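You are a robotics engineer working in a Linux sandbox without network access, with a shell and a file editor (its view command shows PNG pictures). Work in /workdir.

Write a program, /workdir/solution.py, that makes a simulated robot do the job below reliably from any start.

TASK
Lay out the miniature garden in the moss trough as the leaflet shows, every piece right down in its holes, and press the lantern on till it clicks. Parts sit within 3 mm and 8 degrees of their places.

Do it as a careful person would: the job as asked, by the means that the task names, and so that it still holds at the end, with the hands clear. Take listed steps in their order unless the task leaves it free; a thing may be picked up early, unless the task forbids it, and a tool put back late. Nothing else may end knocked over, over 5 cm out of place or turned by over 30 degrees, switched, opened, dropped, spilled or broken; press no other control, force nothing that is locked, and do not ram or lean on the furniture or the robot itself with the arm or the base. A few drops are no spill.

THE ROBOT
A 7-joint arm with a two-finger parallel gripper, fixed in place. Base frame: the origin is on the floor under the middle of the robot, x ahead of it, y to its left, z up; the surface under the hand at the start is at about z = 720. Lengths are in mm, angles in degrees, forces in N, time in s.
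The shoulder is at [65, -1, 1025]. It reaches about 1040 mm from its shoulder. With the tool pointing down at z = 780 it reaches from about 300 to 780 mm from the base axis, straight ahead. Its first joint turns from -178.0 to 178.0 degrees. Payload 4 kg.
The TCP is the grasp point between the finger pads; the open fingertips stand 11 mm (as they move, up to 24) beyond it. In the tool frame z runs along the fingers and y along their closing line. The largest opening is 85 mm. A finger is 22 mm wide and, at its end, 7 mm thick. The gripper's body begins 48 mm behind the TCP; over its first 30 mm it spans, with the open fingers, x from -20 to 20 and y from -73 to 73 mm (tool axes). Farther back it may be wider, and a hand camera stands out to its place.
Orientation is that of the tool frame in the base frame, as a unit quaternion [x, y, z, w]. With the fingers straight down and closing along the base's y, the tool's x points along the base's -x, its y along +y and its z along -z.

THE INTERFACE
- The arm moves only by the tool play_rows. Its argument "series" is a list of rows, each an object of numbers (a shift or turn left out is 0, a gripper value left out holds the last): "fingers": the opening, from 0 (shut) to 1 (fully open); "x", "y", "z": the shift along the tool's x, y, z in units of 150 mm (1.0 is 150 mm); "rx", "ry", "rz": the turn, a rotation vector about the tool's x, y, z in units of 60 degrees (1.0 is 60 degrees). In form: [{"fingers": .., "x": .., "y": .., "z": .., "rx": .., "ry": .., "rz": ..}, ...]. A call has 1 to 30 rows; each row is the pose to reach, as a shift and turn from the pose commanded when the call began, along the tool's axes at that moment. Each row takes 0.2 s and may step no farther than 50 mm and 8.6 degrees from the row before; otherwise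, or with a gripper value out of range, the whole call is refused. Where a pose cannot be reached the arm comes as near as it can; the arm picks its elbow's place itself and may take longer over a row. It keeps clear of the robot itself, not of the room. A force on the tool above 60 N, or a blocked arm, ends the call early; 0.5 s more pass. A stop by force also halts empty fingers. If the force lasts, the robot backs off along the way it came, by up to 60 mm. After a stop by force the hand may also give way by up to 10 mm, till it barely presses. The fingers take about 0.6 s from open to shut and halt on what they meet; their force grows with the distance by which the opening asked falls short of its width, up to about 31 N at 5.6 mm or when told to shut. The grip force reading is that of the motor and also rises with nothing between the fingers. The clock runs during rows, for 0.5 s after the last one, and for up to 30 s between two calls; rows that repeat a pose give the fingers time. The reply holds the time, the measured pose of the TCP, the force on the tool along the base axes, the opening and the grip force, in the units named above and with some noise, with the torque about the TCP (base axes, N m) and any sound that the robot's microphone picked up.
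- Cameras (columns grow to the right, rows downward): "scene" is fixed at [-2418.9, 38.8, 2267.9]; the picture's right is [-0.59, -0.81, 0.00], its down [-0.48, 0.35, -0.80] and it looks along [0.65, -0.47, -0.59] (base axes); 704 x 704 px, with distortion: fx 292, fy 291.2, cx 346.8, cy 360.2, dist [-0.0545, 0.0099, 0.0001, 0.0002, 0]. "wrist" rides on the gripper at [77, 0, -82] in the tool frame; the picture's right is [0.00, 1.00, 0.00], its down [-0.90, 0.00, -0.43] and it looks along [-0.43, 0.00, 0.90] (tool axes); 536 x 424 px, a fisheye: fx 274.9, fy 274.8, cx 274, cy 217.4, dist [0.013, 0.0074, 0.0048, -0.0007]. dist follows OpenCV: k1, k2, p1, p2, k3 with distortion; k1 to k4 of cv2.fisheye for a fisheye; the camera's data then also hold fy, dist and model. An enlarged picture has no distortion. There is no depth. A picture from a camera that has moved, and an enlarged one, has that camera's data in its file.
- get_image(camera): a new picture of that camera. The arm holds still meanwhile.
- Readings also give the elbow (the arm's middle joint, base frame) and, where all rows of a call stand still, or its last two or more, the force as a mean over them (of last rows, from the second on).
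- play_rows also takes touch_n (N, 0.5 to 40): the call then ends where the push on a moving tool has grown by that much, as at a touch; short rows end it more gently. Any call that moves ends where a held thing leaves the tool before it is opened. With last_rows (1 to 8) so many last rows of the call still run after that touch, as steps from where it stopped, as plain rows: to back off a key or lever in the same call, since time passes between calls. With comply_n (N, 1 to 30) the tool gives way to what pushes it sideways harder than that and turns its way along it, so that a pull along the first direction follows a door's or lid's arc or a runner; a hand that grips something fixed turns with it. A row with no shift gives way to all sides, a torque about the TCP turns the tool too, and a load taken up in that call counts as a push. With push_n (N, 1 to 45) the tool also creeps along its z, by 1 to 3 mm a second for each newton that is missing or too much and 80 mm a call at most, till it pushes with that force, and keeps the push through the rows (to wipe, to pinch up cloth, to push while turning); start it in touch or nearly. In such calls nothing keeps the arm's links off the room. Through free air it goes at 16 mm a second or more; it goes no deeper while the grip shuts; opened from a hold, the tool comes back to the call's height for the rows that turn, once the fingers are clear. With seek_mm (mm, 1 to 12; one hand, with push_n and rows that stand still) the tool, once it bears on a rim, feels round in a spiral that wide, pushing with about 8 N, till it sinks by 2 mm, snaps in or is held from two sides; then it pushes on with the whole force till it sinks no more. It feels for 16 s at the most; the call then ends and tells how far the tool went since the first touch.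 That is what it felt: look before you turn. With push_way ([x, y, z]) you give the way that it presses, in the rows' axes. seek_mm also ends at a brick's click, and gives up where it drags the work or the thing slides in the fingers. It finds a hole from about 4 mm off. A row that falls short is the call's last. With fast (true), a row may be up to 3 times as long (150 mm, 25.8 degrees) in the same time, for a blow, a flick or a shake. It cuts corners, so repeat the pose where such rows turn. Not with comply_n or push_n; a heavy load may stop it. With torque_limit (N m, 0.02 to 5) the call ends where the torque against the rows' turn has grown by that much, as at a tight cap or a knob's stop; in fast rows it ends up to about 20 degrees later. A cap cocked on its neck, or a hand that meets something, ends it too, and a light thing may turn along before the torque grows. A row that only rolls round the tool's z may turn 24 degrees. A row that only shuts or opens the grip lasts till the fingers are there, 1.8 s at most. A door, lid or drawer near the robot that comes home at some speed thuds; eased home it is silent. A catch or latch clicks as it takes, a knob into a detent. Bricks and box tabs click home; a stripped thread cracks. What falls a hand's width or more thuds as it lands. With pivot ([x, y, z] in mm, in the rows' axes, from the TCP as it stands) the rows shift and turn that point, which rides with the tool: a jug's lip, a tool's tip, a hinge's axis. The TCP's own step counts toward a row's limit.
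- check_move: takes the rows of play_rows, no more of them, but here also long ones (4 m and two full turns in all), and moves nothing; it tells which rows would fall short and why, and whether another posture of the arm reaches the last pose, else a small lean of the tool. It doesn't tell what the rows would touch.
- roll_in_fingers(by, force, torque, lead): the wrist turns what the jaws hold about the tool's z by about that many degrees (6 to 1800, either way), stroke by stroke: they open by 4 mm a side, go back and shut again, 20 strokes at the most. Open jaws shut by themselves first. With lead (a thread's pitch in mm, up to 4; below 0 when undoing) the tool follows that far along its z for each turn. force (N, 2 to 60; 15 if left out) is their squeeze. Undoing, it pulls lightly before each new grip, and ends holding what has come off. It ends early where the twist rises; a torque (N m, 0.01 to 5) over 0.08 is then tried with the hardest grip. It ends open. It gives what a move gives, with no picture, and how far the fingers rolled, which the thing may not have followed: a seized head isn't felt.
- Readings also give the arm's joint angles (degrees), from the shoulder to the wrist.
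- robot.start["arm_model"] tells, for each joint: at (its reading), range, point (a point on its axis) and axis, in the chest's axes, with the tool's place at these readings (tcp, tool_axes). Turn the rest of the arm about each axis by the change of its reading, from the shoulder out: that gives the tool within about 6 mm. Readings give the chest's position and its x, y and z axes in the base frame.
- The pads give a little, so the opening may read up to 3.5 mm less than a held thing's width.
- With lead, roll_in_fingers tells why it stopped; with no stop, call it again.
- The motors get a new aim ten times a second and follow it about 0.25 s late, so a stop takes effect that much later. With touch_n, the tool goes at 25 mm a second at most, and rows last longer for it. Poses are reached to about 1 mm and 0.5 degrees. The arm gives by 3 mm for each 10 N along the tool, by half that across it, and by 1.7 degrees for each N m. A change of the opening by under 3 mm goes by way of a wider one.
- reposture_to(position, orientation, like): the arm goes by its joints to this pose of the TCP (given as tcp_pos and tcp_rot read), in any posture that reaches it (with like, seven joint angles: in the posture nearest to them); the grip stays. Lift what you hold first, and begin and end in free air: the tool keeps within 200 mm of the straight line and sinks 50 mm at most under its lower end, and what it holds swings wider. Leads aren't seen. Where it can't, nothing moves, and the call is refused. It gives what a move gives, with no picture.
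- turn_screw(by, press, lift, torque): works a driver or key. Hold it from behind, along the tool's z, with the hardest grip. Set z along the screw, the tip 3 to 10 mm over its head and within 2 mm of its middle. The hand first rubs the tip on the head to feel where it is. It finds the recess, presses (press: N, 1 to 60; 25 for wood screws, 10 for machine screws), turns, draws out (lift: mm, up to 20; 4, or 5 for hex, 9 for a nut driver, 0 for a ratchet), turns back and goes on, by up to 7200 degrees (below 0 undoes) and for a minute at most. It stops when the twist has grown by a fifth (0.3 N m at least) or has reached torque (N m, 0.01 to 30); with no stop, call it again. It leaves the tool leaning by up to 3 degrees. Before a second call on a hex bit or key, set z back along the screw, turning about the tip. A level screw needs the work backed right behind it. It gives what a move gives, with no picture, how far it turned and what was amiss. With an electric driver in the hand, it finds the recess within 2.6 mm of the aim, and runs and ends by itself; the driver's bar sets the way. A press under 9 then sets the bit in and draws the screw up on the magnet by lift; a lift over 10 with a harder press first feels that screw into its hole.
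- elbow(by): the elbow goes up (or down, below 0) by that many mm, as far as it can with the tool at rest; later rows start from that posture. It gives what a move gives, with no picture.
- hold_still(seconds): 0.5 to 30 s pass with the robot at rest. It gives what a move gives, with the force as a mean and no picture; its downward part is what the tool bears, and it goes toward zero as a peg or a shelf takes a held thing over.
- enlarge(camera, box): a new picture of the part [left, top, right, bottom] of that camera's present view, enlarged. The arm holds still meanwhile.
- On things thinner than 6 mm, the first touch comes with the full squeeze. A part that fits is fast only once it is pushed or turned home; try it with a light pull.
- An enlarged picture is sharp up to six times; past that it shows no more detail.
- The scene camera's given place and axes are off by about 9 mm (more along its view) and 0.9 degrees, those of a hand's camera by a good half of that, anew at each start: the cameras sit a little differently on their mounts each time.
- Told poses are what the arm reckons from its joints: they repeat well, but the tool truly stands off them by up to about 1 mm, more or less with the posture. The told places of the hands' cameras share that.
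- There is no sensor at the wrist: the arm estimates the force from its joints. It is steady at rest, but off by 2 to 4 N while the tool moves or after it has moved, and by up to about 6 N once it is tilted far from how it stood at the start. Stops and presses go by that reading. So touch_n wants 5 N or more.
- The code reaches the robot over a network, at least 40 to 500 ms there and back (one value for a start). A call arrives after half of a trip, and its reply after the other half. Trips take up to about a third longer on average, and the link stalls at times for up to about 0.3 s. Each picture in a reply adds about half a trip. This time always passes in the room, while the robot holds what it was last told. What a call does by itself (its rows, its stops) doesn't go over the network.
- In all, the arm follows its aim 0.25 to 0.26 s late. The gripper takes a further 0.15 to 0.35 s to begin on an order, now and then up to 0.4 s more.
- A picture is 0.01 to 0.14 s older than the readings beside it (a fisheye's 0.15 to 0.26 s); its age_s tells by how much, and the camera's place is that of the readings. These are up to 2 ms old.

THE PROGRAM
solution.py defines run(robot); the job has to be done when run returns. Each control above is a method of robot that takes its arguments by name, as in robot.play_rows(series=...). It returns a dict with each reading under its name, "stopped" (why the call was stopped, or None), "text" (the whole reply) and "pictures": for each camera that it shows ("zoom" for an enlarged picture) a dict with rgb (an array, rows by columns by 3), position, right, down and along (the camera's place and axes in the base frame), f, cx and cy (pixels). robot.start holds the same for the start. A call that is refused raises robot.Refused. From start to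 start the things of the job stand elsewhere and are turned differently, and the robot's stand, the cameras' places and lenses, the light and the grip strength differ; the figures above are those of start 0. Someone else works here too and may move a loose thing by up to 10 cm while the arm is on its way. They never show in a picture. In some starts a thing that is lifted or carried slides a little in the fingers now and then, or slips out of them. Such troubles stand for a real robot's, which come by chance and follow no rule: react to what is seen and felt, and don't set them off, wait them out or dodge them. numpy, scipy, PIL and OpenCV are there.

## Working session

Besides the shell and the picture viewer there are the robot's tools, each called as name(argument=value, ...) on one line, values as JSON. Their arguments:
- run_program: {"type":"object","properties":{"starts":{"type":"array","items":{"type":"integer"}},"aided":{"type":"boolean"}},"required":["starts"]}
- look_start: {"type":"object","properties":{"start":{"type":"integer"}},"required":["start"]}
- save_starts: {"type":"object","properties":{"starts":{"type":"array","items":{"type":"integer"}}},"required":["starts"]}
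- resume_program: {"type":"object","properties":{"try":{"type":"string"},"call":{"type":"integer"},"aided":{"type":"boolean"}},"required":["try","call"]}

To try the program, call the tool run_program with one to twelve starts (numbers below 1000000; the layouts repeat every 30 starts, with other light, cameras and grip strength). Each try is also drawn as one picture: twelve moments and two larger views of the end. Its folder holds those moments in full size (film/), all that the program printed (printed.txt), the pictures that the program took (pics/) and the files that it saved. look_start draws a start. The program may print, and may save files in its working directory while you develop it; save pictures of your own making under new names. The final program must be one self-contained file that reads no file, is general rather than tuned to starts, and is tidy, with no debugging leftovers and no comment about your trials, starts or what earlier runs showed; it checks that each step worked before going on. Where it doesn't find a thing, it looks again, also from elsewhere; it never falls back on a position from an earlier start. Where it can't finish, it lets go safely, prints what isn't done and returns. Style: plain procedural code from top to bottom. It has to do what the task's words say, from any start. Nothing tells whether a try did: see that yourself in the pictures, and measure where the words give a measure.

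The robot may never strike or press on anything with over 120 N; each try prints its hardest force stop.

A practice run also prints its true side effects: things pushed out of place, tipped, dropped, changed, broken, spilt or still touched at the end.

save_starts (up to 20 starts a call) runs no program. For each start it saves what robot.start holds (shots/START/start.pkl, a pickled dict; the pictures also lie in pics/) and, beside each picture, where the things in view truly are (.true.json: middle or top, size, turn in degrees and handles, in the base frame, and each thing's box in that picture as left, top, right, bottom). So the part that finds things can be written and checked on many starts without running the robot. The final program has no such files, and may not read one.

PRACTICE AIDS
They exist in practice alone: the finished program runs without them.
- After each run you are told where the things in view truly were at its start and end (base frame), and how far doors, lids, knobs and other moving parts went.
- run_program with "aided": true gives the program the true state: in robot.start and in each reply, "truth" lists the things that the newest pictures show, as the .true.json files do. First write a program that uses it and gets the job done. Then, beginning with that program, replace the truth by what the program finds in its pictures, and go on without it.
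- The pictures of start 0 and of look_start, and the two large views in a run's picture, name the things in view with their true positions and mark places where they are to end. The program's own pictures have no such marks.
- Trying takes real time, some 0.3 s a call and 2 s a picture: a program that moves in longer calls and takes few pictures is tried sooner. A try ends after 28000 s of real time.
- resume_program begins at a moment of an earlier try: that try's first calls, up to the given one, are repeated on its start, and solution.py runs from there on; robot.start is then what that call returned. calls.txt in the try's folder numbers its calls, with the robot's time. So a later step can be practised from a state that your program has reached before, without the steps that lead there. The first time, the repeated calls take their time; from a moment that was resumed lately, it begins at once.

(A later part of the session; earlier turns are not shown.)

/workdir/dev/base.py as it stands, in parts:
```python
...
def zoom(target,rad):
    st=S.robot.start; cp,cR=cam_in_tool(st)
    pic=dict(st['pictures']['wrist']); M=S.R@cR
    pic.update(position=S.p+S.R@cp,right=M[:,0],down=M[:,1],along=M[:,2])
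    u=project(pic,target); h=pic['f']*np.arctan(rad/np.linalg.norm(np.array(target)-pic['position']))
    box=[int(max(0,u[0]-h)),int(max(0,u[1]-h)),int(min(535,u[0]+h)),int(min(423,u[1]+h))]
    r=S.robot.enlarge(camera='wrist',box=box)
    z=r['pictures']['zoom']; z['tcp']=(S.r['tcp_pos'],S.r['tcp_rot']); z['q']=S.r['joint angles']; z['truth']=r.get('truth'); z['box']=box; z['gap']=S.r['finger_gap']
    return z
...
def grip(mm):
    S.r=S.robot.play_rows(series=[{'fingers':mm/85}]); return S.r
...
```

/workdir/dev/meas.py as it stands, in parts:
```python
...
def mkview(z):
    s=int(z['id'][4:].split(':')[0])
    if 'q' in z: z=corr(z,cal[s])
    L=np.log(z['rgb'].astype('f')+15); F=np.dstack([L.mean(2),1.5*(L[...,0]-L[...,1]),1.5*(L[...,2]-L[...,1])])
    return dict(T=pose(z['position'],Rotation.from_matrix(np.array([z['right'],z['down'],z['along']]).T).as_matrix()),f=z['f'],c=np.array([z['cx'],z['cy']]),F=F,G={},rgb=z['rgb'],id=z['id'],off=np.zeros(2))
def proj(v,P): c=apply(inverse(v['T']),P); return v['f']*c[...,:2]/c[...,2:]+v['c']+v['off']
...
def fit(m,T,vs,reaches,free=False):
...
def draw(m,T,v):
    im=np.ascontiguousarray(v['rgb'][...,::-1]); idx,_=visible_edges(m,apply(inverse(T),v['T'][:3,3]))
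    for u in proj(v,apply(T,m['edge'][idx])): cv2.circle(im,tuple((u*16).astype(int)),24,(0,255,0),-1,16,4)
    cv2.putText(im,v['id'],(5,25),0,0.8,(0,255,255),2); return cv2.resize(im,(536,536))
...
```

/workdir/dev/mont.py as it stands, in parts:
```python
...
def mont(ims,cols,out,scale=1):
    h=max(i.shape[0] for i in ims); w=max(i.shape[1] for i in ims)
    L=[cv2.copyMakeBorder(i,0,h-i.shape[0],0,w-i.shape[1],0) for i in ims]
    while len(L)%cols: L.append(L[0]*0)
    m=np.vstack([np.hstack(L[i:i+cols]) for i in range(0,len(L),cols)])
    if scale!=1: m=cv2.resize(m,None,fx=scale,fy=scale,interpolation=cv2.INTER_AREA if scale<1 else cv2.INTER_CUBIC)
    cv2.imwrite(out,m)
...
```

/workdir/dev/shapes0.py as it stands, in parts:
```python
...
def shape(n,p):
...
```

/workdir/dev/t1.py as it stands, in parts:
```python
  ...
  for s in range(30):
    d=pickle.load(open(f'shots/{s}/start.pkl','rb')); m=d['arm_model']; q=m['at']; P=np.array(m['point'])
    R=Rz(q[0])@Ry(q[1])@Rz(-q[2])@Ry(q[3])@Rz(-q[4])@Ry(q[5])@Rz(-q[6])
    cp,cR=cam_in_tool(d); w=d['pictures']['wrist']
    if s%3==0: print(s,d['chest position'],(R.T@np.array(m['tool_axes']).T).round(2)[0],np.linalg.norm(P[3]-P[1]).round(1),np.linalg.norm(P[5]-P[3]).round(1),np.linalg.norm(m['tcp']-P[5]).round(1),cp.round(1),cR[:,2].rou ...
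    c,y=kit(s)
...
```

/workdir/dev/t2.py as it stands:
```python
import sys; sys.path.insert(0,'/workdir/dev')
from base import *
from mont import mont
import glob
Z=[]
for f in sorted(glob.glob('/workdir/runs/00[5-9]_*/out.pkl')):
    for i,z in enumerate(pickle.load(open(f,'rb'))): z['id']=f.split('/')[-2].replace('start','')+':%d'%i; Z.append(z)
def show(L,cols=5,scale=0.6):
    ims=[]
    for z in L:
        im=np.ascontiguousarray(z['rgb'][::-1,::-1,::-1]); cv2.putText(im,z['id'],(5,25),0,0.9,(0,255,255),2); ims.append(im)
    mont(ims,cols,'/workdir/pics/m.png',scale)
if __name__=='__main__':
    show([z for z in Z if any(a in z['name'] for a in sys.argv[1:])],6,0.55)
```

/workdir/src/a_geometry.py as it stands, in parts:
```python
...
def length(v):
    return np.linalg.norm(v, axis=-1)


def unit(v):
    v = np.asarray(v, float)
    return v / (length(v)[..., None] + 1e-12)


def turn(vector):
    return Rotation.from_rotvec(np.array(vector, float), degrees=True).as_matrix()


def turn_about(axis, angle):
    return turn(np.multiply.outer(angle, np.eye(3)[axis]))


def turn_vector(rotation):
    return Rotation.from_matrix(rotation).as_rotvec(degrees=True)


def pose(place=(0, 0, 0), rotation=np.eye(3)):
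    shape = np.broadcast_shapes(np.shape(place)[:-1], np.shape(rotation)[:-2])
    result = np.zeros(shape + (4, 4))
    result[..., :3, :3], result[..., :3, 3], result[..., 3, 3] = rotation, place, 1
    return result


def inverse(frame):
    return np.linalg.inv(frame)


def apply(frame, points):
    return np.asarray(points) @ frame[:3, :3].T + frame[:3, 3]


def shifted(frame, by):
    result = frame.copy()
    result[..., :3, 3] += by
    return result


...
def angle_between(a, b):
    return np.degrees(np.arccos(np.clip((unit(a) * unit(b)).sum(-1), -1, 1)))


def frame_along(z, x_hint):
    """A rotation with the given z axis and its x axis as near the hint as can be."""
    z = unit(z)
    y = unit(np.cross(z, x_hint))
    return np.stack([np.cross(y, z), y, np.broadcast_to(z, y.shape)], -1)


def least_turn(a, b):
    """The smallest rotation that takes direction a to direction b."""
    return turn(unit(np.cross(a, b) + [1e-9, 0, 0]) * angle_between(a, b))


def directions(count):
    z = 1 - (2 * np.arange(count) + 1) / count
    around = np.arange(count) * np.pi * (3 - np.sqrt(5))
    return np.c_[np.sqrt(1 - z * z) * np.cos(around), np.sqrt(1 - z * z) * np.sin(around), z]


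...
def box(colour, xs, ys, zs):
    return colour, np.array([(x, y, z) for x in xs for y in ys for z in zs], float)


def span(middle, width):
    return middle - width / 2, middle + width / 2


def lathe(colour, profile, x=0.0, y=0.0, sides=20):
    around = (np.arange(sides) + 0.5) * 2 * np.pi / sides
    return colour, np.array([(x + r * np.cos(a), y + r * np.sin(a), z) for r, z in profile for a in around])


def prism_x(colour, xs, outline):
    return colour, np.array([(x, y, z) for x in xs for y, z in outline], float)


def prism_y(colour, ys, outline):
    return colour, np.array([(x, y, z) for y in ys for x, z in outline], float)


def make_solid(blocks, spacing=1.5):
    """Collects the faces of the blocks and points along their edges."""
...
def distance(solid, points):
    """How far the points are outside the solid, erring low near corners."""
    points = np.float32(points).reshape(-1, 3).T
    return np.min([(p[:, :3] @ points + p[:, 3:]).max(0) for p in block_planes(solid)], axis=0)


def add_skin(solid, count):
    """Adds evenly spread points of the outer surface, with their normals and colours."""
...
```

View /workdir/pics/m.png

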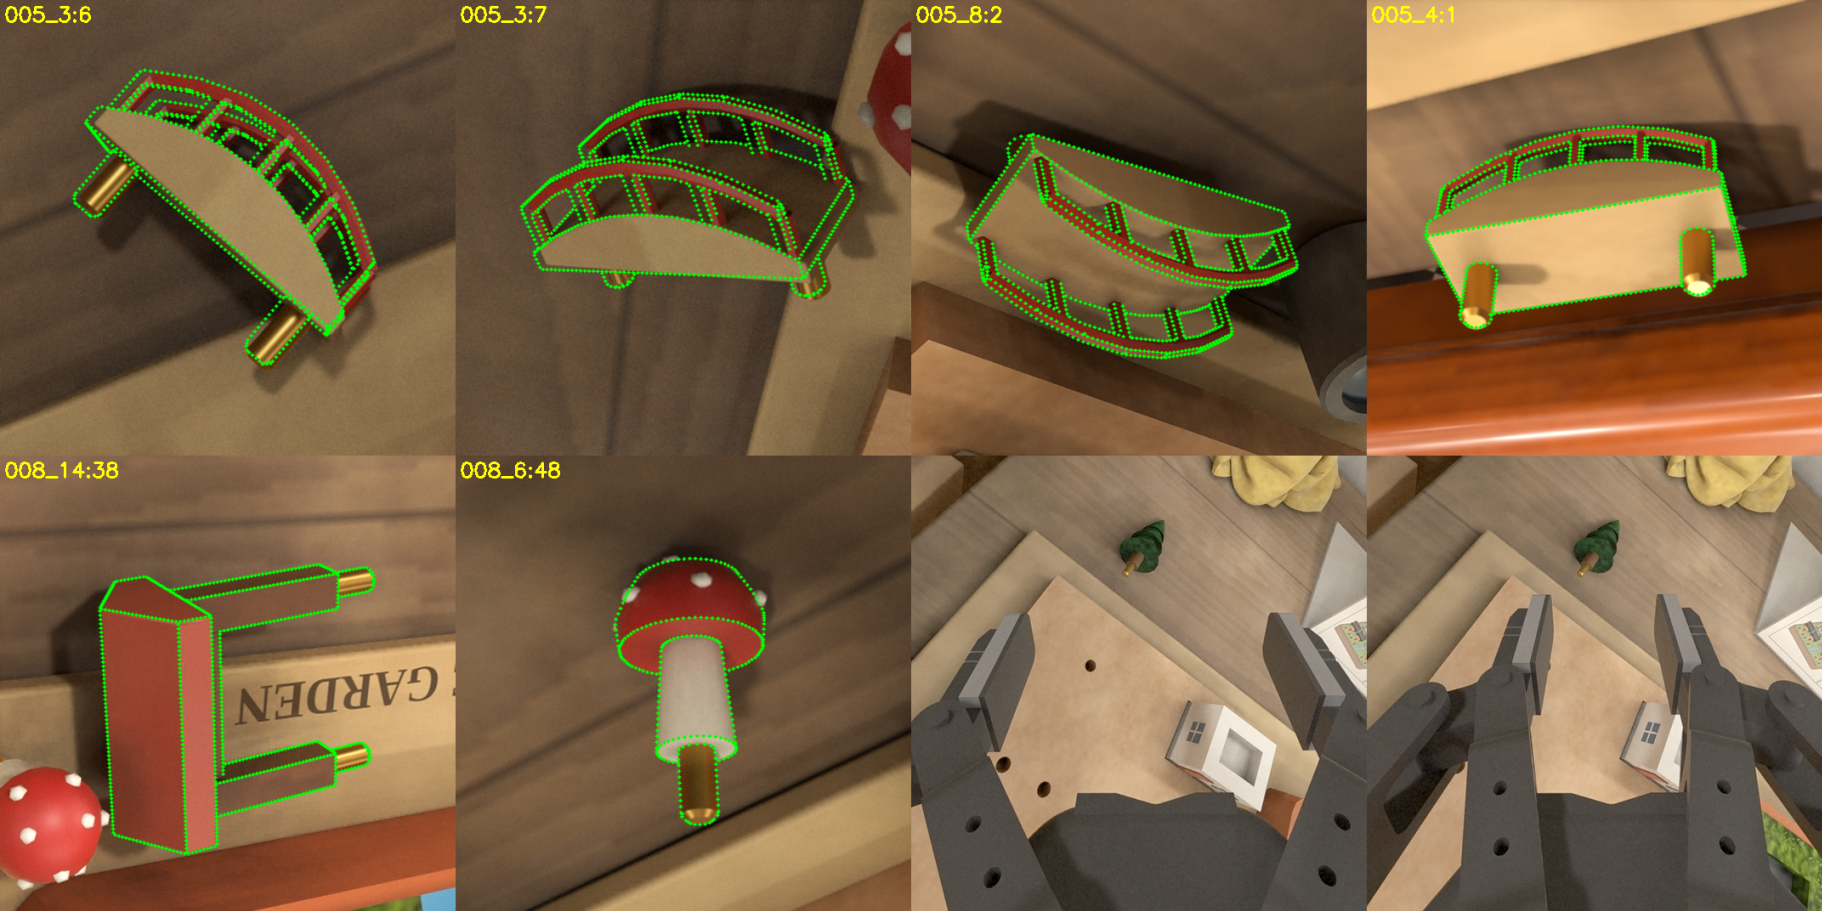

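```bash
cd /workdir; df -h . | tail -1; cat > src/b_kit.py <<'E'
# ---------------------------------------------------------------- the kit

# Look of each material: log brightness, redness and blueness, then the spread of the three.
COLOURS = {
    "white": (5.0, 0.1, -0.2, 0.4, 0.1, 0.1), "stone": (5.0, 0.1, -0.2, 0.4, 0.1, 0.1),
}
COLOURS.update(dict.fromkeys("red glass thatch brown brick clay water brass tan green black amber blue tile cream bench board cork moss rim stream hole steel".split(), (5.0, 0.1, -0.2, 0.4, 0.1, 0.1)))
COLOUR_INDEX = {name: i for i, name in enumerate(COLOURS)}
COLOUR_TABLE = np.float32(list(COLOURS.values()))

BENCH, BOARD, RACK, MOSS = 720.0, 730.0, 744.0, 762.0
PEG = 12.0
SIDES = (-1, 1)


def peg(x=0.0):
    return lathe("brass", [(2, 0), (3, 1), (3, PEG)], x, sides=14)


def cottage_blocks():
    blocks = [box("stone", (-25, 25), (-20, 20), (0, 19)), box("white", (-25, 25), (-20, 20), (19, 33)),
              box("red", (-17, -5), (-20.6, -20), (17, 43)), box("glass", span(11, 13), (-20.4, -20), span(36, 13))]
    for s in SIDES:
        blocks += [box("white", (s * 15.4, s * 25), (-20, 20), (33, 54)),
                   box("white", (-15.4, 15.4), (s * 10.4, s * 20), (33, 54)),
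                   box("glass", (s * 25, s * 25.4), span(0, 13), span(36, 13))]
    return blocks


def roof_blocks():
    gable = [(-26, 16), (26, 16), (0, 38)]
    return [box("brown", (-15, 15), (-10, 10), (0, 8)), box("thatch", (-28, 28), (-26, 26), (8, 16)),
            prism_x("thatch", (-28, 7.5), gable), prism_x("thatch", (18.5, 28), gable),
            *[prism_x("thatch", (7.5, 18.5), [(s * 26, 16), (s * 5.5, 16), (s * 5.5, 33.35)]) for s in SIDES]]


def canopy_blocks():
    axle = lathe("brown", [(2.4, -19), (2.4, 19)], 44, sides=10)[1][:, ::-1]
    return [peg(-23.5), peg(23.5), ("brown", axle),
            prism_x("tile", (-28, 28), [(-17, 52.2), (17, 52.2), (-17, 60), (17, 60), (0, 71)]),
            *[box("brown", span(s * 23.5, 8.8), span(0, 8.8), (PEG, 52.2)) for s in SIDES]]


def bridge_blocks():
    arch = [(x, 25 - 9 * (x / 28) ** 2) for x in np.linspace(-28, 28, 9)]
    rail = [(x, 34 - 9.6 * (x / 26.7) ** 2) for x in np.linspace(-26.7, 26.7, 7)]
    blocks = [peg(-21), peg(21), prism_y("tan", (-12, 12), [(-28, PEG), (28, PEG)] + arch)]
    for s in SIDES:
        ys = span(s * 10.5, 1.8)
        blocks += [prism_y("red", ys, [(x, z + d * 1.3) for x, z in rail[i:i + 2] for d in SIDES]) for i in range(6)]
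        blocks += [box("red", span(x, 1.9), ys, (15, 34 - 9.6 * (x / 26.7) ** 2)) for x in np.linspace(-25.8, 25.8, 5)]
    return blocks


def seat_blocks():
    return [peg(-14), peg(14), box("blue", (-20, 20), (-8, 8), (21, 24)), box("blue", (-20, 20), (5, 7.8), (24, 38)),
            *[box("blue", span(s * 14, 9), span(0, 13.8), (PEG, 21)) for s in SIDES]]


def fence_blocks():
    picket = [(-2.5, 15), (2.5, 15), (-2.5, 37.2), (2.5, 37.2), (0, 40.8)]
    return [peg(-20), peg(20), box("white", (-27, 27), (-4.5, 4.5), (PEG, 15)),
            box("white", (-26, 26), (-2, 2), (28, 31)),
            *[prism_y("white", (-1.45, 1.45), [(x + i * 7.83, z) for x, z in picket]) for i in range(-3, 4)]]


BLOCKS = {
    "cottage": cottage_blocks(), "roof": roof_blocks(), "canopy": canopy_blocks(), "bridge": bridge_blocks(),
    "seat": seat_blocks(), "fence": fence_blocks(),
    "chimney": [box("brick", (-5, 5), (-5, 5), (0, 36)), lathe("clay", [(3.3, 36), (3.1, 42)], sides=12)],
    "well": [lathe("stone", [(16, 0), (16, 31), (15, 32)], sides=28),
             lathe("water", [(11.4, 31), (11.4, 32.1)], sides=28)],
    "fir": [peg(), lathe("brown", [(5, PEG), (5, 26)]), lathe("green", [(18, 26), (9.8, 42)]),
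            lathe("green", [(15, 42), (8.6, 57)]), lathe("green", [(11, 57), (0.9, 86)])],
    "post": [peg(), lathe("black", [(8, PEG), (8, 17), (6, 21)]), lathe("black", [(6, 21), (6, 52)]),
             lathe("brass", [(3, 52), (3, 57.6), (2, 59.5)], sides=14)],
    "lantern": [lathe("black", [(7.5, 0), (7.5, 8)]), lathe("amber", [(7.5, 8), (8.4, 20)]),
                lathe("black", [(9.5, 20), (9.5, 21.5), (2, 28)])],
    "toadstool": [peg(), lathe("white", [(6.5, PEG), (5, 30)]),
                  lathe("red", [(12, 30), (12.2, 35), (10.7, 39), (8, 42), (1, 44)])],
}
PEG_XS = {"canopy": (-23.5, 23.5), "bridge": (-21, 21), "seat": (-14, 14), "fence": (-20, 20),
          "fir": (0,), "post": (0,), "toadstool": (0,)}
ROUND = ("well", "fir", "post", "lantern", "toadstool")
# Turns about its upright axis that leave a piece as it is.
SYMMETRY = {"cottage": [0], "roof": [0], "seat": [0], "canopy": [0, 180], "bridge": [0, 180], "fence": [0, 180],
            "chimney": [0, 90, 180, 270], **{kind: list(range(0, 360, 15)) for kind in ROUND}}

# The leaflet, step by step: the piece, the piece that it sits on, and the place of its foot on that or in the trough.
LEAFLET = [
    ("cottage", None, (-90, 46, MOSS - 16)),
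    ("roof", "cottage", (0, 0, 46)),
    ("chimney", "roof", (13, 0, 16)),
    ("well", None, (88, 50, MOSS - 16)),
    ("canopy", None, (88, 50, MOSS - PEG)),
    ("bridge", None, (24, -8, MOSS - PEG)),
    ("fir", None, (-18, 56, MOSS - PEG)),
    ("post", None, (-40, -16, MOSS - PEG)),
    ("lantern", "post", (0, 0, 52)),
    ("toadstool", None, (112, -8, MOSS - PEG)),
    ("toadstool", None, (74, -28, MOSS - PEG)),
    ("seat", None, (-98, -20, MOSS - PEG)),
    ("fence", None, (-96, -66, MOSS - PEG)),
    ("fence", None, (-34, -66, MOSS - PEG)),
    ("fence", None, (94, -66, MOSS - PEG)),
]
# The holes of the two racks beside the trough, where a piece can stand for a new grip.
RACK_SLOTS = {"fir": [(-320, 85)], "seat": [(-320, 15)], "post": [(-345, -70)], "canopy": [(320, 90)],
              "bridge": [(320, 25)], "toadstool": [(215, 25), (215, -35)],
              "fence": [(320, -35), (320, -90), (222, -90)]}
RINGS = np.array([(x + dx, y, MOSS) for kind, _, (x, y, _) in LEAFLET for dx in PEG_XS.get(kind, ())])
RACK_HOLES = np.array([(x + dx, y, RACK) for kind in RACK_SLOTS for x, y in RACK_SLOTS[kind] for dx in PEG_XS[kind]])

GROUND = [box("bench", (-465, 465), (-280, 450), (600, BENCH)), box("board", (-410, 410), (-145, 145), (700, BOARD)),
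          *[box("cork", (s * 175, s * 375), (-122.5, 122.5), (700, RACK)) for s in SIDES],
          box("rim", (-139, 139), (-94, 94), (700, MOSS))]
# Room to keep out of: the counter and what stands on it, the next table, the wall and its shelf.
FURNITURE = [box("steel", (-1500, -468), (-200, 600), (600, 885)), box("steel", (-1500, -510), (-200, 600), (600, 1000)),
             box("steel", (468, 1500), (-900, 600), (600, 770)), box("steel", (560, 1500), (-900, 600), (600, 950)),
             box("steel", (-1500, 1500), (400, 600), (600, 2000)), box("steel", (-1500, 1500), (220, 600), (1120, 2000))]
TENT = [prism_x("white", (-210, 210), [(-96.5, 0), (96.5, 0), (0, 265)])]


def marked_ground():
    """The ground with its moss, rings and holes painted on."""
    def disc(colour, x, y, z, radius, lift):
        return lathe(colour, [(radius, z - 1), (radius, z + lift)], x, y, sides=24 if radius > 10 else 16)

    blocks = GROUND + [box("moss", (-133, 133), (-88, 88), (750, MOSS + 0.02)),
                       box("hole", span(-90, 51), span(46, 41), (750, MOSS + 0.06)),
                       disc("hole", 88, 50, MOSS, 16.6, 0.06)]
    for ring in RINGS:
        blocks += [disc("cream", *ring, 6.1, 0.04), disc("hole", *ring, 3.7, 0.06)]
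    return blocks + [disc("hole", *hole, 3.7, 0.06) for hole in RACK_HOLES]


@lru_cache(None)
def solid_of(kind):
    if kind == "tent":
        return add_skin(make_solid(TENT, 10), 100)
    return add_skin(make_solid(BLOCKS[kind]), 1500)


# ---------------------------------------------------------------- the hand

OPEN = 85.0


def finger_tip(gap):
    """How far the fingertips stand beyond the TCP."""
    return np.sqrt(57.5 ** 2 - (gap / 2 - 5.6) ** 2) - 33


def link(half_width, a, b, radius):
    along = unit(np.subtract(b, a)) * radius
    across = along[::-1] * [1, -1]
    corners = [end + s * across * k + out * along * m
               for end, out in ((a, -1), (b, 1)) for s in SIDES for k, m in ((1, 0.4), (0.4, 1))]
    return prism_x("steel", (-half_width, half_width), corners)


def finger_blocks(gap):
    """The finger on the +y side, in the tool's frame."""
    y, tip = gap / 2, finger_tip(gap)
    joint, heel = np.array([y + 7.6, tip - 44.5]), np.array([y + 25.6, tip - 51])
    swing = np.arctan2(37, 44) - np.arctan2(joint[0] - 13.2, joint[1] + 77.5) - 0.12
    crank = np.array([30.6 + 31.7 * np.cos(swing), -83.5 + 31.7 * np.sin(swing)])
    pad = [(s * x, z) for s in SIDES for x, z in ((11, tip - 37.5), (11, tip))]
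    return [prism_y("steel", (y, y + 7.3), pad),
            prism_x("steel", (-7.5, 7.5), [(y + 7, tip - 6), (y + 12.5, tip - 6), (y + 14, tip - 12),
                                           (y + 14, tip - 44), (y + 7, tip - 44)]),
            link(13.5, joint, heel, 6.5), link(19.5, np.array([13.2, -77.5]), joint, 6.3), link(13.5, crank, heel, 6.5)]


def palm_blocks():
    camera = apply(pose((77, 0, -82), turn_about(1, -25.5)), box("steel", (-15, 15), (-15, 15), (-28, 2))[1])
    return [box("steel", (-19, 19), (-44, 44), (-100, -72)), box("steel", (-16, 16), (-25, 25), (-75, -62)),
            lathe("steel", [(41, -150), (41, -92)], sides=8), box("steel", (-57, -30), (-20, 20), (-125, -72)),
            ("steel", np.r_[camera, box("steel", (30, 31), (-8, 8), (-125, -108))[1]]),
            box("steel", (0, 85), (-48, 48), (-185, -130)), lathe("steel", [(52, -370), (52, -145)], sides=8)]


@lru_cache(64)
def hand_solid(gap):
    finger = finger_blocks(gap)
    return make_solid(finger + [(colour, points * [1, -1, 1]) for colour, points in finger] + palm_blocks(), 8)


E
cat > dev/build.py <<'E'
import glob,sys,re
src=''.join(open(f).read() for f in sorted(glob.glob('/workdir/src/*.py')))
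if len(sys.argv)>1 and sys.argv[1]=='final':
    src=''.join(l for l in src.splitlines(True) if '# DEV' not in l)
    open('/workdir/solution.py','w').write(src.rstrip()+'\n')
else:
    open('/workdir/dev/sol.py','w').write(src)
    if len(sys.argv)>1: open('/workdir/solution.py','w').write('import os\nos.environ["OPENBLAS_NUM_THREADS"]="1"\n'+src+open('/workdir/dev/hooks.py').read()+(open('/workdir/dev/'+sys.argv[1]).read() if sys.argv[1]!='dev' else ''))
E
cd dev; python3 build.py; cat > t8.py <<'E'
from meas import *
import sol
ims=[]
for z in Z:
    if (z['name']=='fingers' and '_14' in z['id']) or z['id'] in('007_4:0','007_4:2','007_4:3'):
        v=mkview(z); T=pose(z['tcp'][0],Rotation.from_quat(z['tcp'][1]).as_matrix()); m=sol.make_solid(sol.hand_solid(z['gap'])['blocks'],2)
        if 'q' not in z:
            if z['id']=='007_4:0':
                mm=sol.make_solid(m['blocks'][:10],1.5); best=max((fit(mm,shifted(T,v['T'][:3,:3]@[a,b,0]),[v],(4,3,2,1.5,1)) for a in range(-12,13,6) for b in range(-12,13,6)),key=lambda a:a[1]); d=best[0][:3,3]-T[:3,3]; print(d,best[1])
            T=shifted(T,d)
        v['rgb']=(255*(z['rgb']/255)**.6).astype('u1'); ims.append(draw(m,T,v))
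mont(ims,3,'/workdir/pics/m.png',1)
E
python3 t8.py
```

```text
/dev/vda        252G  2.0G   80G   3% /
[-6.55 -6.76 18.24] 0.4669220333849547
```

View /workdir/pics/m.png

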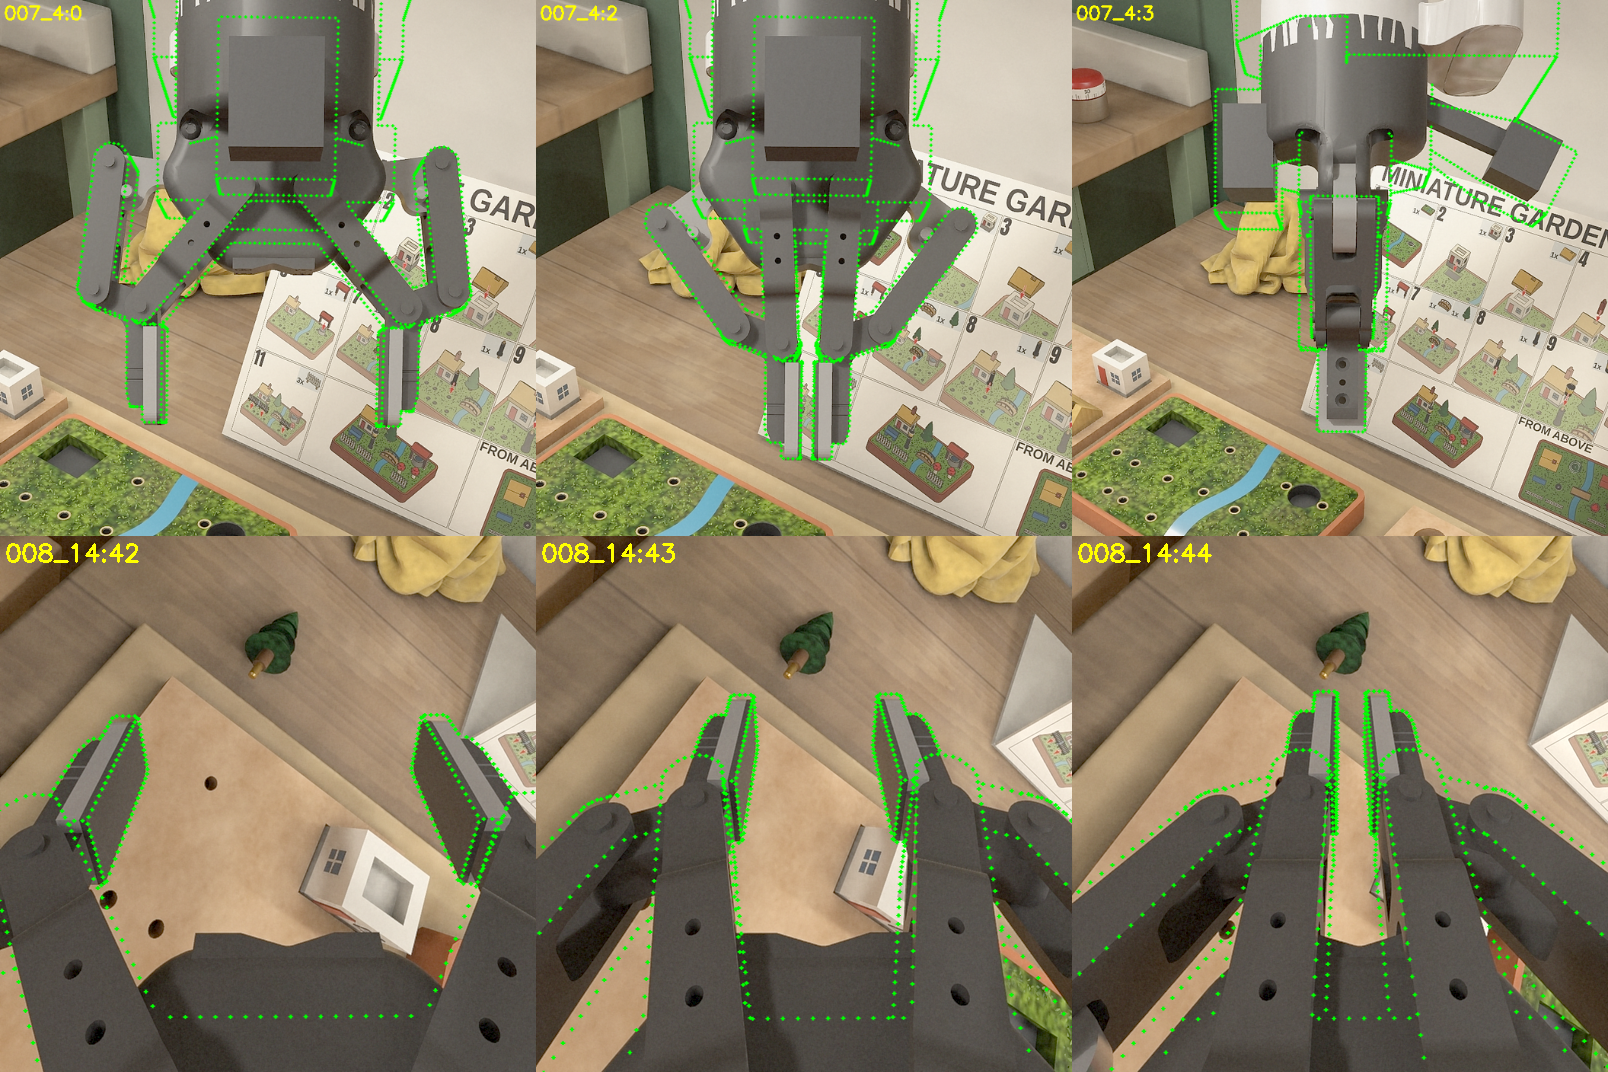

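```bash
cd /workdir; python3 - <<'E'
s=open('src/b_kit.py').read()
s=s.replace('box("steel", (-16, 16), (-25, 25), (-75, -62))','box("steel", (-15, 15), (-26, 26), (-75, -48))').replace('(-15, 15), (-15, 15), (-28, 2)','(-14, 14), (-14, 14), (-28, 0)').replace('(-125, -72))','(-125, -77))')
s=s.replace('''    pad = [(s * x, z) for s in SIDES for x, z in ((11, tip - 37.5), (11, tip))]
    return [prism_y("steel", (y, y + 7.3), pad),''','''    return [box("steel", (-11, 11), (y, y + 7.3), (tip - 37.5, tip)),''')
open('src/b_kit.py','w').write(s)
E
cat > src/c_motion.py <<'E'
# ---------------------------------------------------------------- room for the hand
# "job" is a dict with the robot, its last reply, the calibration and all that is known of the pieces.

class Setback(Exception):
    """A step did not work out; the piece is tried again from a new look."""


def set_room(job, tent):
    """Takes in where the leaflet stands; with none given, all the room where it might stand is kept clear."""
    if tent is None:
        card = prism_x("white", (-220, 470), [(150, BENCH), (450, BENCH), (245, 990), (450, 990)])
    else:
        card = ("white", apply(tent, TENT[0][1]))
    job["tent"] = make_solid([card], 50)
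    job["room"] = make_solid(GROUND + FURNITURE + [card], 500)
    ledges = make_solid(GROUND[1:] + [card], 8)["edge"]
    job["ledges"] = ledges[ledges[:, 2] > BENCH + 5]


@lru_cache(None)
def outline_points(kind):
    """A few hundred points that stand in for a piece in checks for room."""
    solid = solid_of(kind)
    points = np.r_[solid["corners"], solid["edge"], solid["skin"]]
    points = points[np.argsort(-length(points - solid["middle"]))]
    return points[np.unique(np.floor(points / 5), axis=0, return_index=True)[1]]


def middle_of(piece):
    return apply(piece["pose"], solid_of(piece["kind"])["middle"])


def others(job, *left_out):
    return [p for p in job["pieces"] if p["pose"] is not None and not any(p is q for q in left_out)]


def spread(frames, points):
    """The points as each of the frames places them."""
    frames = np.float32(frames)
    return np.float32(points) @ frames[:, :3, :3].transpose(0, 2, 1) + frames[:, None, :3, 3]


def least_distance(solid, points, wanted, enough):
    """For each row of points, the least distance of the wanted ones from the solid."""
    gaps = np.full(wanted.shape, enough, np.float32)
    if wanted.any():
        gaps[wanted] = distance(solid, points[wanted])
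    return gaps.min(1, initial=enough)


def hand_to_points(tools, gap, points, enough=25):
    local = spread(inverse(tools), points)
    x, y, z = abs(local[..., 0]), abs(local[..., 1]), local[..., 2]
    near = (z < 25 + enough) & (y < 75 + enough) & (x < np.where(z > enough - 70, 20, 105) + enough)
    return least_distance(hand_solid(round(gap)), local, near, enough)


def hand_to_room(job, tools, gap, enough=25):
    hand = hand_solid(round(gap))
    points = spread(tools, hand["corners"])
    near = (points[..., 2] < MOSS + enough) | (abs(points[..., 0]) > 465 - enough) | (points[..., 1] > 150 - enough)
    return least_distance(job["room"], points, near, enough)


def points_near(job, pieces, tools, reach):
    points = np.concatenate([job["ledges"]] + [apply(p["pose"], outline_points(p["kind"])) for p in pieces])
    places = tools[:, :3, 3]
    return points[((points > places.min(0) - reach) & (points < places.max(0) + reach)).all(1)]


def piece_clearance(job, piece, poses, enough=25):
    """How far the piece stays from everything else in each of the poses."""
    points = spread(poses, outline_points(piece["kind"]))
    gaps = least_distance(job["room"], points, np.ones(points.shape[:2], bool), enough)
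    for other in others(job, piece):
        solid = solid_of(other["kind"])
        near = length(points - middle_of(other)) < solid["radius"] + enough
        gaps = np.minimum(gaps, least_distance(solid, apply(inverse(other["pose"]), points), near, enough))
    return gaps


def clearance(job, tools, gap):
    """How far the hand, with what it holds, stays from everything in each of the tool poses."""
    held = job["held"]
    gaps = np.minimum(hand_to_room(job, tools, gap),
                      hand_to_points(tools, gap, points_near(job, others(job, held), tools, 260)))
    if held is not None:
        gaps = np.minimum(gaps, piece_clearance(job, held, tools @ job["hold"]))
    return gaps


# ---------------------------------------------------------------- the arm

JOINT_LIMITS = np.array([175, 126, 175, 145, 175, 117, 175])
TOOL_DOWN = np.diag([1.0, -1.0, -1.0])


def arm_sizes(start):
    model = start["arm_model"]
    first, shoulder, _, elbow, _, wrist, _ = np.array(model["point"])
    return (np.r_[first[:2], shoulder[2]] + start["chest position"],
            length(elbow - shoulder), length(wrist - elbow), length(model["tcp"] - wrist))


def joint_angles(job, tools, swivel=0.0):
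    """Joint angles for the tool poses, with the elbow up and swung aside by the swivel; elbow 0 if out of reach."""
    shoulder, upper, fore, hand = job["arm"]
    tools = job["kit"] @ tools
    wrist = tools[:, :3, 3] - hand * tools[:, :3, 2] - shoulder
    out, far = unit(wrist), np.clip(length(wrist), 150, upper + fore - 1e-3)[:, None]
    rise = unit(UP - out * out[:, 2:])
    rise = rise * np.cos(np.radians(swivel)) + np.cross(out, rise) * np.sin(np.radians(swivel))
    ahead = (upper ** 2 - fore ** 2 + far ** 2) / (2 * far)
    elbow = out * ahead + rise * np.sqrt(upper ** 2 - ahead ** 2)
    angles, frame = [], np.eye(3)[None]
    for sign, limb in ((1, elbow), (-1, out * far - elbow), (-1, tools[:, :3, 2])):
        local = (limb[:, None] @ frame)[:, 0]
        around, bend = np.degrees(np.arctan2(local[:, 1], local[:, 0])), angle_between(local, UP)
        frame = frame @ turn_about(2, around) @ turn_about(1, bend)
        angles += [sign * around, bend]
    local = (-tools[:, None, :3, 0] @ frame)[:, 0]
    return np.stack(angles + [-np.degrees(np.arctan2(local[:, 1], local[:, 0]))], 1)


def wrapped(angle):
    return (angle + 180) % 360 - 180


def arm_strain(job, tools):
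    """0 where the arm is at ease, growing toward its limits, infinite beyond them."""
    q = joint_angles(job, tools)
    spare = np.min([q[:, 3] - 10, JOINT_LIMITS[3] - 4 - q[:, 3], JOINT_LIMITS[5] - 2 - q[:, 5]], axis=0)
    radius = length((job["kit"] @ tools)[:, :2, 3])
    strain = (np.clip(1 - spare / 14, 0, 1) + np.clip(1 - q[:, 5] / 25, 0, 1) + np.clip(abs(q[:, 6]) / 20 - 7.5, 0, 1)
              + np.clip(abs(q[:, 4]) / 50 - 2, 0, 2))
    return np.where((spare > 0) & (radius > 290), strain, np.inf)


def tool_pose(job):
    reply = job["reply"]
    return inverse(job["kit"]) @ pose(reply["tcp_pos"], Rotation.from_quat(reply["tcp_rot"]).as_matrix())


def finger_gap(job):
    return job["reply"]["finger_gap"]


def as_rows(job, tools, gap=None):
    steps = inverse(tool_pose(job)) @ np.asarray(tools)
    values = np.c_[steps[:, :3, 3] / 150, turn_vector(steps[:, :3, :3]) / 60]
    fingers = {} if gap is None else {"fingers": float(np.clip(gap / OPEN, 0, 1))}
    return [dict(zip(("x", "y", "z", "rx", "ry", "rz"), row.tolist()), **fingers) for row in values]


def line(start, end, step=40.0):
    """Tool poses along the straight way, a row apart."""
    shift, swing = end[:3, 3] - start[:3, 3], turn_vector(end[:3, :3] @ start[:3, :3].T)
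    count = int(max(length(shift) / step, length(swing) / 7.5)) + 1
    share = np.arange(1, count + 1)[:, None] / count
    return pose(start[:3, 3] + share * shift, turn(share * swing) @ start[:3, :3])


def play(job, rows, **options):
    job["reply"] = job["robot"].play_rows(series=rows, **options)
    job["heard"] += job["reply"]["text"].lower().count("click")
    return job["reply"]


def follow(job, tools, gap=None):
    """Runs through the poses and comes to rest in the last one."""
    tools = np.concatenate([tools, tools[-1:], tools[-1:]])
    for part in np.array_split(tools, -(-len(tools) // 30)):
        reply = play(job, as_rows(job, part, gap))
        if reply["stopped"] or length(tool_pose(job)[:3, 3] - part[-1, :3, 3]) > 6:
            raise Setback(f"the arm stopped short ({reply['stopped']})")


def move_straight(job, tool, step=40.0, gap=None):
    follow(job, line(tool_pose(job), tool, step), gap)


def set_fingers(job, gap):
    play(job, [{"fingers": float(np.clip(gap / OPEN, 0, 1))}])


def lean_and_twist(tool):
    lean = least_turn(-UP, tool[:3, 2])
    across = lean.T @ tool[:3, 0]
    return turn_vector(lean), np.degrees(np.arctan2(across[1], across[0]))


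def crossing(start, end, long_way):
    """Tool poses from start to end, twisting about the upright the short or the long way round."""
    (lean, twist), (end_lean, end_twist) = lean_and_twist(start), lean_and_twist(end)
    swing = wrapped(end_twist - twist)
    swing -= 360 * np.sign(swing) * long_way
    shift = end[:3, 3] - start[:3, 3]
    share = np.linspace(0, 1, 41)[:, None]
    for _ in range(2):
        rotations = turn(lean + share * (end_lean - lean)) @ turn_about(2, twist + share[:, 0] * swing) @ TOOL_DOWN
        tools = pose(start[:3, 3] + share * shift, rotations)
        rate = length(turn_vector(rotations[1:] @ rotations[:-1].transpose(0, 2, 1))).max() * (len(share) - 1)
        share = np.linspace(0, 1, int(max(length(shift) / 38, rate / 7.5)) + 2)[:, None]
    return tools


def clear_route(job, end, long_way, gap):
    """The crossing, raised as far as it takes to pass over everything; None if that is not enough."""
    start = tool_pose(job)
    tools = crossing(start, end, long_way)
    halfway = shifted(tools[1:], (tools[0, :3, 3] - tools[1, :3, 3]) / 2)
    for floor in np.arange(min(start[2, 3], end[2, 3]), 1120, 12):
        raised = np.concatenate([tools, halfway])
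        raised[:, 2, 3] = np.maximum(raised[:, 2, 3], floor)
        gaps = np.min([clearance(job, raised, g) for g in {round(gap), round(finger_gap(job))}], axis=0)
        if gaps.min() >= 12:
            raised = raised[:len(tools)]
            return np.concatenate([line(start, raised[0]), raised[1:], line(raised[-1], end, 25)])
    return None


def arm_can_follow(job, tools):
    """Asks the robot whether it gets through the poses from its present posture."""
    picks = np.unique(np.linspace(0, len(tools) - 1, min(len(tools), 30)).round().astype(int))
    try:
        reply = job["robot"].check_move(series=as_rows(job, tools[picks]))
    except job["robot"].Refused as e:
        print("check refused", e)  # DEV
        return False
    print("CHECK", reply["text"], [k for k in reply])  # DEV
    return "short" not in reply["text"]


def change_posture(job, tool):
    """Goes by the joints, high above the bench, to the easiest posture for the tool pose."""
    base = job["kit"] @ tool
    try:
        job["reply"] = job["robot"].reposture_to(
            position=base[:3, 3].tolist(), orientation=Rotation.from_matrix(base[:3, :3]).as_quat().tolist(),
            like=np.clip(joint_angles(job, tool[None])[0], -JOINT_LIMITS, JOINT_LIMITS).tolist())
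    except job["robot"].Refused:
        return False
    return not job["reply"]["stopped"]


def rest_pose(job, toward):
    """The tool pointing down, high up and halfway out from the robot toward the point."""
    foot = apply(inverse(job["kit"]), job["arm"][0] * [1, 1, 0])
    out = unit((toward - foot) * [1, 1, 0])
    place = foot + 430 * out + 1000 * UP
    place[0] = np.clip(place[0], -250, 330)
    return pose(place, frame_along(-UP, out))


def find_route(job, tool, gap, onward):
    """A clear route that leaves the wrist unwound and able to go on to the onward pose."""
    now = job["reply"]["joint angles"]
    winding = []
    for long_way in (False, True):
        q = joint_angles(job, crossing(tool_pose(job), tool, long_way))
        roll = np.unwrap(np.r_[now[4] + now[6], q[:, 4] + q[:, 6]], period=360)
        winding.append(abs(roll[-1] - q[-1, 4]) + 20 * long_way)
    for long_way in np.argsort(winding):
        route = clear_route(job, tool, long_way, gap)
        if route is not None and arm_can_follow(job, np.concatenate([route, line(tool, onward, 15)])):
            return route
    return None


def travel(job, tool, gap=None, onward=None):
    """Takes the tool to the pose over everything in its way."""
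    widest = finger_gap(job) if gap is None else gap
    onward = tool if onward is None else onward
    route = find_route(job, tool, widest, onward)
    if route is None:
        print("no direct route", job["reply"]["joint angles"], joint_angles(job, tool[None]).round())  # DEV
        rest = rest_pose(job, tool[:3, 3])
        route = find_route(job, rest, finger_gap(job), rest)
        if route is None:
            here = tool_pose(job)
            for goal in (shifted(here, 100 * UP), pose(rest[:3, 3], here[:3, :3])):
                play(job, as_rows(job, line(tool_pose(job), goal)))
        else:
            follow(job, route)
        change_posture(job, rest)
        route = find_route(job, tool, widest, onward)
    if route is None:
        raise Setback("the arm finds no way there")
    follow(job, route, gap)


E
cat > src/d_camera.py <<'E'
# ---------------------------------------------------------------- pictures and calibration
# A view is a picture without distortion, with the camera's pose and the hand as it stood.

def camera_pose(picture):
    axes = np.array([picture["right"], picture["down"], picture["along"]]).T
    return pose(picture["position"], Rotation.from_matrix(axes).as_matrix())


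def fisheye_pixels(lens, rays):
    off_axis = length(rays[..., :2])[..., None] + 1e-9
    angle = np.arctan2(off_axis, rays[..., 2:])
    bent = angle * np.polyval(np.r_[lens["dist"][::-1], 1], angle ** 2)
    return rays[..., :2] / off_axis * bent * [lens["f"], lens["fy"]] + [lens["cx"], lens["cy"]]


def project(view, points):
    local = apply(inverse(view["camera"]), points)
    return view["f"] * local[..., :2] / np.maximum(local[..., 2:], 1) + view["centre"]


def sample(image, pixels, method=cv2.INTER_LINEAR):
    return cv2.remap(image, np.float32(pixels), None, method)


def take_view(job, target, radius):
    """An enlarged picture of the ball round the target."""
    robot, lens, tool = job["robot"], job["lens"], tool_pose(job)
    ball = apply(inverse(tool @ job["mount"]), target + radius * directions(200))
    flat = np.clip(ball[:, :2] / np.maximum(ball[:, 2:], 1), -1.5, 1.5)
    (left, top), (right, bottom) = flat.min(0), flat.max(0)
    a, b, c, d = fisheye_pixels(lens, np.array([(left, top, 1), (right, top, 1), (left, bottom, 1), (right, bottom, 1)]))
    height, width = lens["rgb"].shape[:2]
    low = np.clip([max(a[0], c[0]), max(a[1], b[1])], 0, [width - 30, height - 30])
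    high = np.clip([min(b[0], d[0]), min(c[1], d[1])], low + 29, [width - 1, height - 1])
    reply = robot.enlarge(camera="wrist", box=np.r_[low, high].round().astype(int).tolist())
    picture = reply["pictures"]["zoom"]
    tool[:3, :3] = (inverse(job["kit"]) @ camera_pose(picture))[:3, :3] @ job["told_mount"][:3, :3].T
    view = {"rgb": picture["rgb"], "f": picture["f"], "centre": np.array([picture["cx"], picture["cy"]]),
            "camera": tool @ job["mount"], "tool": tool, "gap": finger_gap(job)}
    dev_view(job, view, reply)  # DEV
    return view


def go_to_viewpoint(job, target, toward, reach, roll=None):
    """Puts the camera at about that reach from the target, as nearly in the given direction as the arm allows."""
    ways = directions(300)
    ways = np.r_[[unit(toward)], ways[ways[:, 2] > 0.55]]
    rolls = turn_about(2, np.arange(0, 360, 15.0))[:, :, 0]
    way, down, stretch = [a.ravel() for a in np.meshgrid(range(len(ways)), range(len(rolls)), [1, 1.25, 1.6])]
    aim = frame_along(-ways[way], np.cross(ways[way], rolls[down])) @ turn_about(0, -13)
    tools = pose(target + ways[way] * reach * stretch[:, None], aim) @ inverse(job["mount"])
    cost = angle_between(ways[way], toward) / 6 + 1.5 * arm_strain(job, tools) + 5 * (stretch - 1)
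    last_joint = joint_angles(job, tools)[:, 6]
    if roll is None:
        cost += length(turn_vector(tools[:, :3, :3] @ tool_pose(job)[:3, :3].T)) / 90 + (last_joint / 150) ** 2
    else:
        cost += abs(last_joint - roll) / 20
    order = np.argsort(cost)[:np.isfinite(cost).sum()]
    for start in range(0, len(order), 40):
        batch = tools[order[start:start + 40]]
        free = batch[clearance(job, batch, OPEN) >= 24]
        if len(free):
            travel(job, free[0], OPEN)
            return
    raise Setback("there is no place to look from")


def level_grid(centre, half, step, z):
    xs = np.arange(-half, half + step / 2, step)
    return np.stack(np.broadcast_arrays(centre[0] + xs[None], centre[1] + xs[:, None], z), -1)


def moss_patch(picture):
    """Where a wide picture shows most moss (base frame), or None."""
    grid = level_grid((0, 0), 1000, 4, MOSS)
    rays = apply(inverse(camera_pose(picture)), grid)
    r, g, b = np.moveaxis(np.float32(sample(picture["rgb"], fisheye_pixels(picture, rays))), 2, 0)
    moss = (g > 1.08 * r) & (g > 1.9 * b) & (g > 25) & (rays[..., 2] > 0) & (length(grid[..., :2]) < 950)
    cover = cv2.blur(np.float32(moss), (41, 41))
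    if cover.max() < 0.15:
        return None
    best = grid.reshape(-1, 3)[cover.argmax()]
    return grid[moss & (length(grid - best) < 170)].mean(0)


def ring_centres(view, centre):
    """The light rings round dark holes that the view shows at the level of the moss."""
    step = 0.4
    grid = level_grid(centre, 200, step, MOSS)
    flat = np.float32(sample(view["rgb"], project(view, grid), cv2.INTER_CUBIC))
    radius = length(level_grid((0, 0), 8, step, 0))
    ring, beside = np.exp(-(radius - 4.8) ** 2), (radius < 3) + np.exp(-(radius - 7) ** 2)
    match = cv2.filter2D(np.minimum(flat[..., 0], 1.6 * flat[..., 2]), -1, ring / ring.sum() - beside / beside.sum())
    i, j = np.nonzero((match == ndimage.maximum_filter(match, 25))[1:-1, 1:-1]) + np.ones((2, 1), int)
    best = np.argsort(-match[i, j])[:24]
    i, j = i[best], j[best]
    before, at, after = match[[i, i - 1], [j - 1, j]], match[i, j], match[[i, i + 1], [j + 1, j]]
    points = grid[i, j]
    points[:, :2] += (step * 0.5 * (before - after) / (before + after - 2 * at - 1e-6)).T
    return points[at > 0.55 * np.median(at[:10])]


def match_rings(points):
    """The turn and shift that lay the trough's rings on the points, and which ring meets which point."""
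    best = (np.eye(4), [], [])
    for rotation in turn_about(2, np.arange(0, 360, 1.5)) if len(points) else ():
        shifts = points[None] - (RINGS @ rotation.T)[:, None]
        trials = shifts[:, :4].reshape(-1, 1, 1, 3)
        close = length(shifts - trials) < 5
        rings, found = np.nonzero(close[close.sum((1, 2)).argmax()])
        if len(rings) > len(best[1]):
            best = (pose(shifts[rings, found].mean(0), rotation), rings, found)
    return best


def find_trough(job):
    """Sets the kit's frame roughly; until then it is the base frame."""
    robot = job["robot"]
    picture = job["lens"]
    for heading in (0, 45, -45, 90, -90, None):
        moss = moss_patch(picture)
        if moss is not None and change_posture(job, rest_pose(job, moss)):
            here = tool_pose(job)
            move_straight(job, here @ pose(rotation=turn_about(1, 30)))
            moss = moss_patch(robot.get_image(camera="wrist")["pictures"]["wrist"])
        if moss is not None:
            frame, rings, _ = match_rings(ring_centres(take_view(job, moss, 170), moss))
            if len(rings) >= 10:
                job["kit"] = frame
                return
        if heading is not None:
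            change_posture(job, rest_pose(job, turn_about(2, heading) @ [600, 0, 0]))
            picture = robot.get_image(camera="wrist")["pictures"]["wrist"]
    raise Setback("the trough is nowhere to be seen")


def calibrate(job):
    """Finds the kit's frame and how the camera sits on the hand, from the rings seen from several sides."""
    centre = np.array([0, -5, MOSS])
    seen = []
    for toward, reach, roll in (((0, -0.1, 1), 280, -90), ((-0.5, -0.1, 1), 270, -50), ((0, 0.35, 1), 270, 0),
                                ((0, -0.7, 1), 290, 0), ((0.5, -0.1, 1), 270, 50), ((0, -0.1, 1), 330, 100)):
        go_to_viewpoint(job, centre, toward, reach, roll)
        view = take_view(job, centre, 140)
        points = ring_centres(view, centre)
        _, rings, found = match_rings(points)
        if len(rings) >= 8:
            seen.append((view, RINGS[rings], project(view, points[found])))
    if len(seen) < 4:
        raise Setback("the trough's holes are not clearly seen")

    def corrections(x):
        return pose(x[:3], turn(x[3:6])), pose(x[6:9], turn_about(2, x[9]))

    def misfit(x):
        mount, kit = corrections(x)
        return np.concatenate([(project(dict(view, camera=view["camera"] @ mount), apply(kit, rings)) - pixels).ravel()
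                               for view, rings, pixels in seen])

    result = least_squares(misfit, np.zeros(10), loss="soft_l1", f_scale=0.5)
    if np.median(abs(result.fun)) > 1.5:
        raise Setback("the views of the trough do not agree")
    mount, kit = corrections(result.x)
    job["mount"], job["kit"] = job["mount"] @ mount, job["kit"] @ kit
    print("calibrated", len(seen), result.x.round(2), result.fun.std().round(2), job["kit"][:3, 3].round(2), turn_vector(job["kit"][:3, :3]).round(2))  # DEV


def survey_views(job, lean=0.0):
    """Pictures of the whole bench, each spot from two or three sides."""
    views = []
    columns = [-345, -115, 115, 345]
    for y, row in ((-135, columns), (115, columns[::-1])):
        for x in row:
            go_to_viewpoint(job, np.array([x, y, RACK]), (-x / 3000, lean - 0.1, 1), 330)
            views += [take_view(job, np.array([u, y, RACK]), 145) for u in columns if abs(u - x) < 300]
    return views


E
cat > dev/hooks.py <<'E'

import pickle, time
np.set_printoptions(suppress=True, linewidth=200, precision=2)
DEV = {"n": 0, "t0": time.time(), "truth": None}
def dev_view(job, view, reply):
    DEV["n"] += 1; view["id"] = DEV["n"]; DEV["truth"] = reply.get("truth")
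    os.makedirs("views", exist_ok=True)
    d = dict(view, rgb=cv2.imencode(".png", view["rgb"], [cv2.IMWRITE_PNG_COMPRESSION, 1])[1], truth=reply.get("truth"), kit=job["kit"])
    pickle.dump(d, open("views/%03d.pkl" % DEV["n"], "wb"))
E
cat > dev/run_survey.py <<'E'
def run(robot):
    start = robot.start
    job = {"robot": robot, "reply": start, "arm": arm_sizes(start), "lens": start["pictures"]["wrist"], "kit": np.eye(4), "pieces": [], "held": None, "heard": 0}
    job["mount"] = job["told_mount"] = inverse(tool_pose(job)) @ camera_pose(job["lens"])
    find_trough(job); set_room(job, None); calibrate(job)
    print(time.time()-DEV["t0"], time.process_time())
    v = survey_views(job)
    pickle.dump(([a["id"] for a in v], {k: job[k] for k in ("arm", "kit", "mount")}), open("survey.pkl", "wb"))
    print(robot.check_move(series=[{"x": 1}, {"x": 5}])["text"])
    print(robot.check_move(series=[{"rz": 2}, {"rz": -2}, {"rz": 0}])["text"])
    print(time.time()-DEV["t0"], time.process_time())
E
python3 dev/build.py run_survey.py
```

```text
(no output)
```

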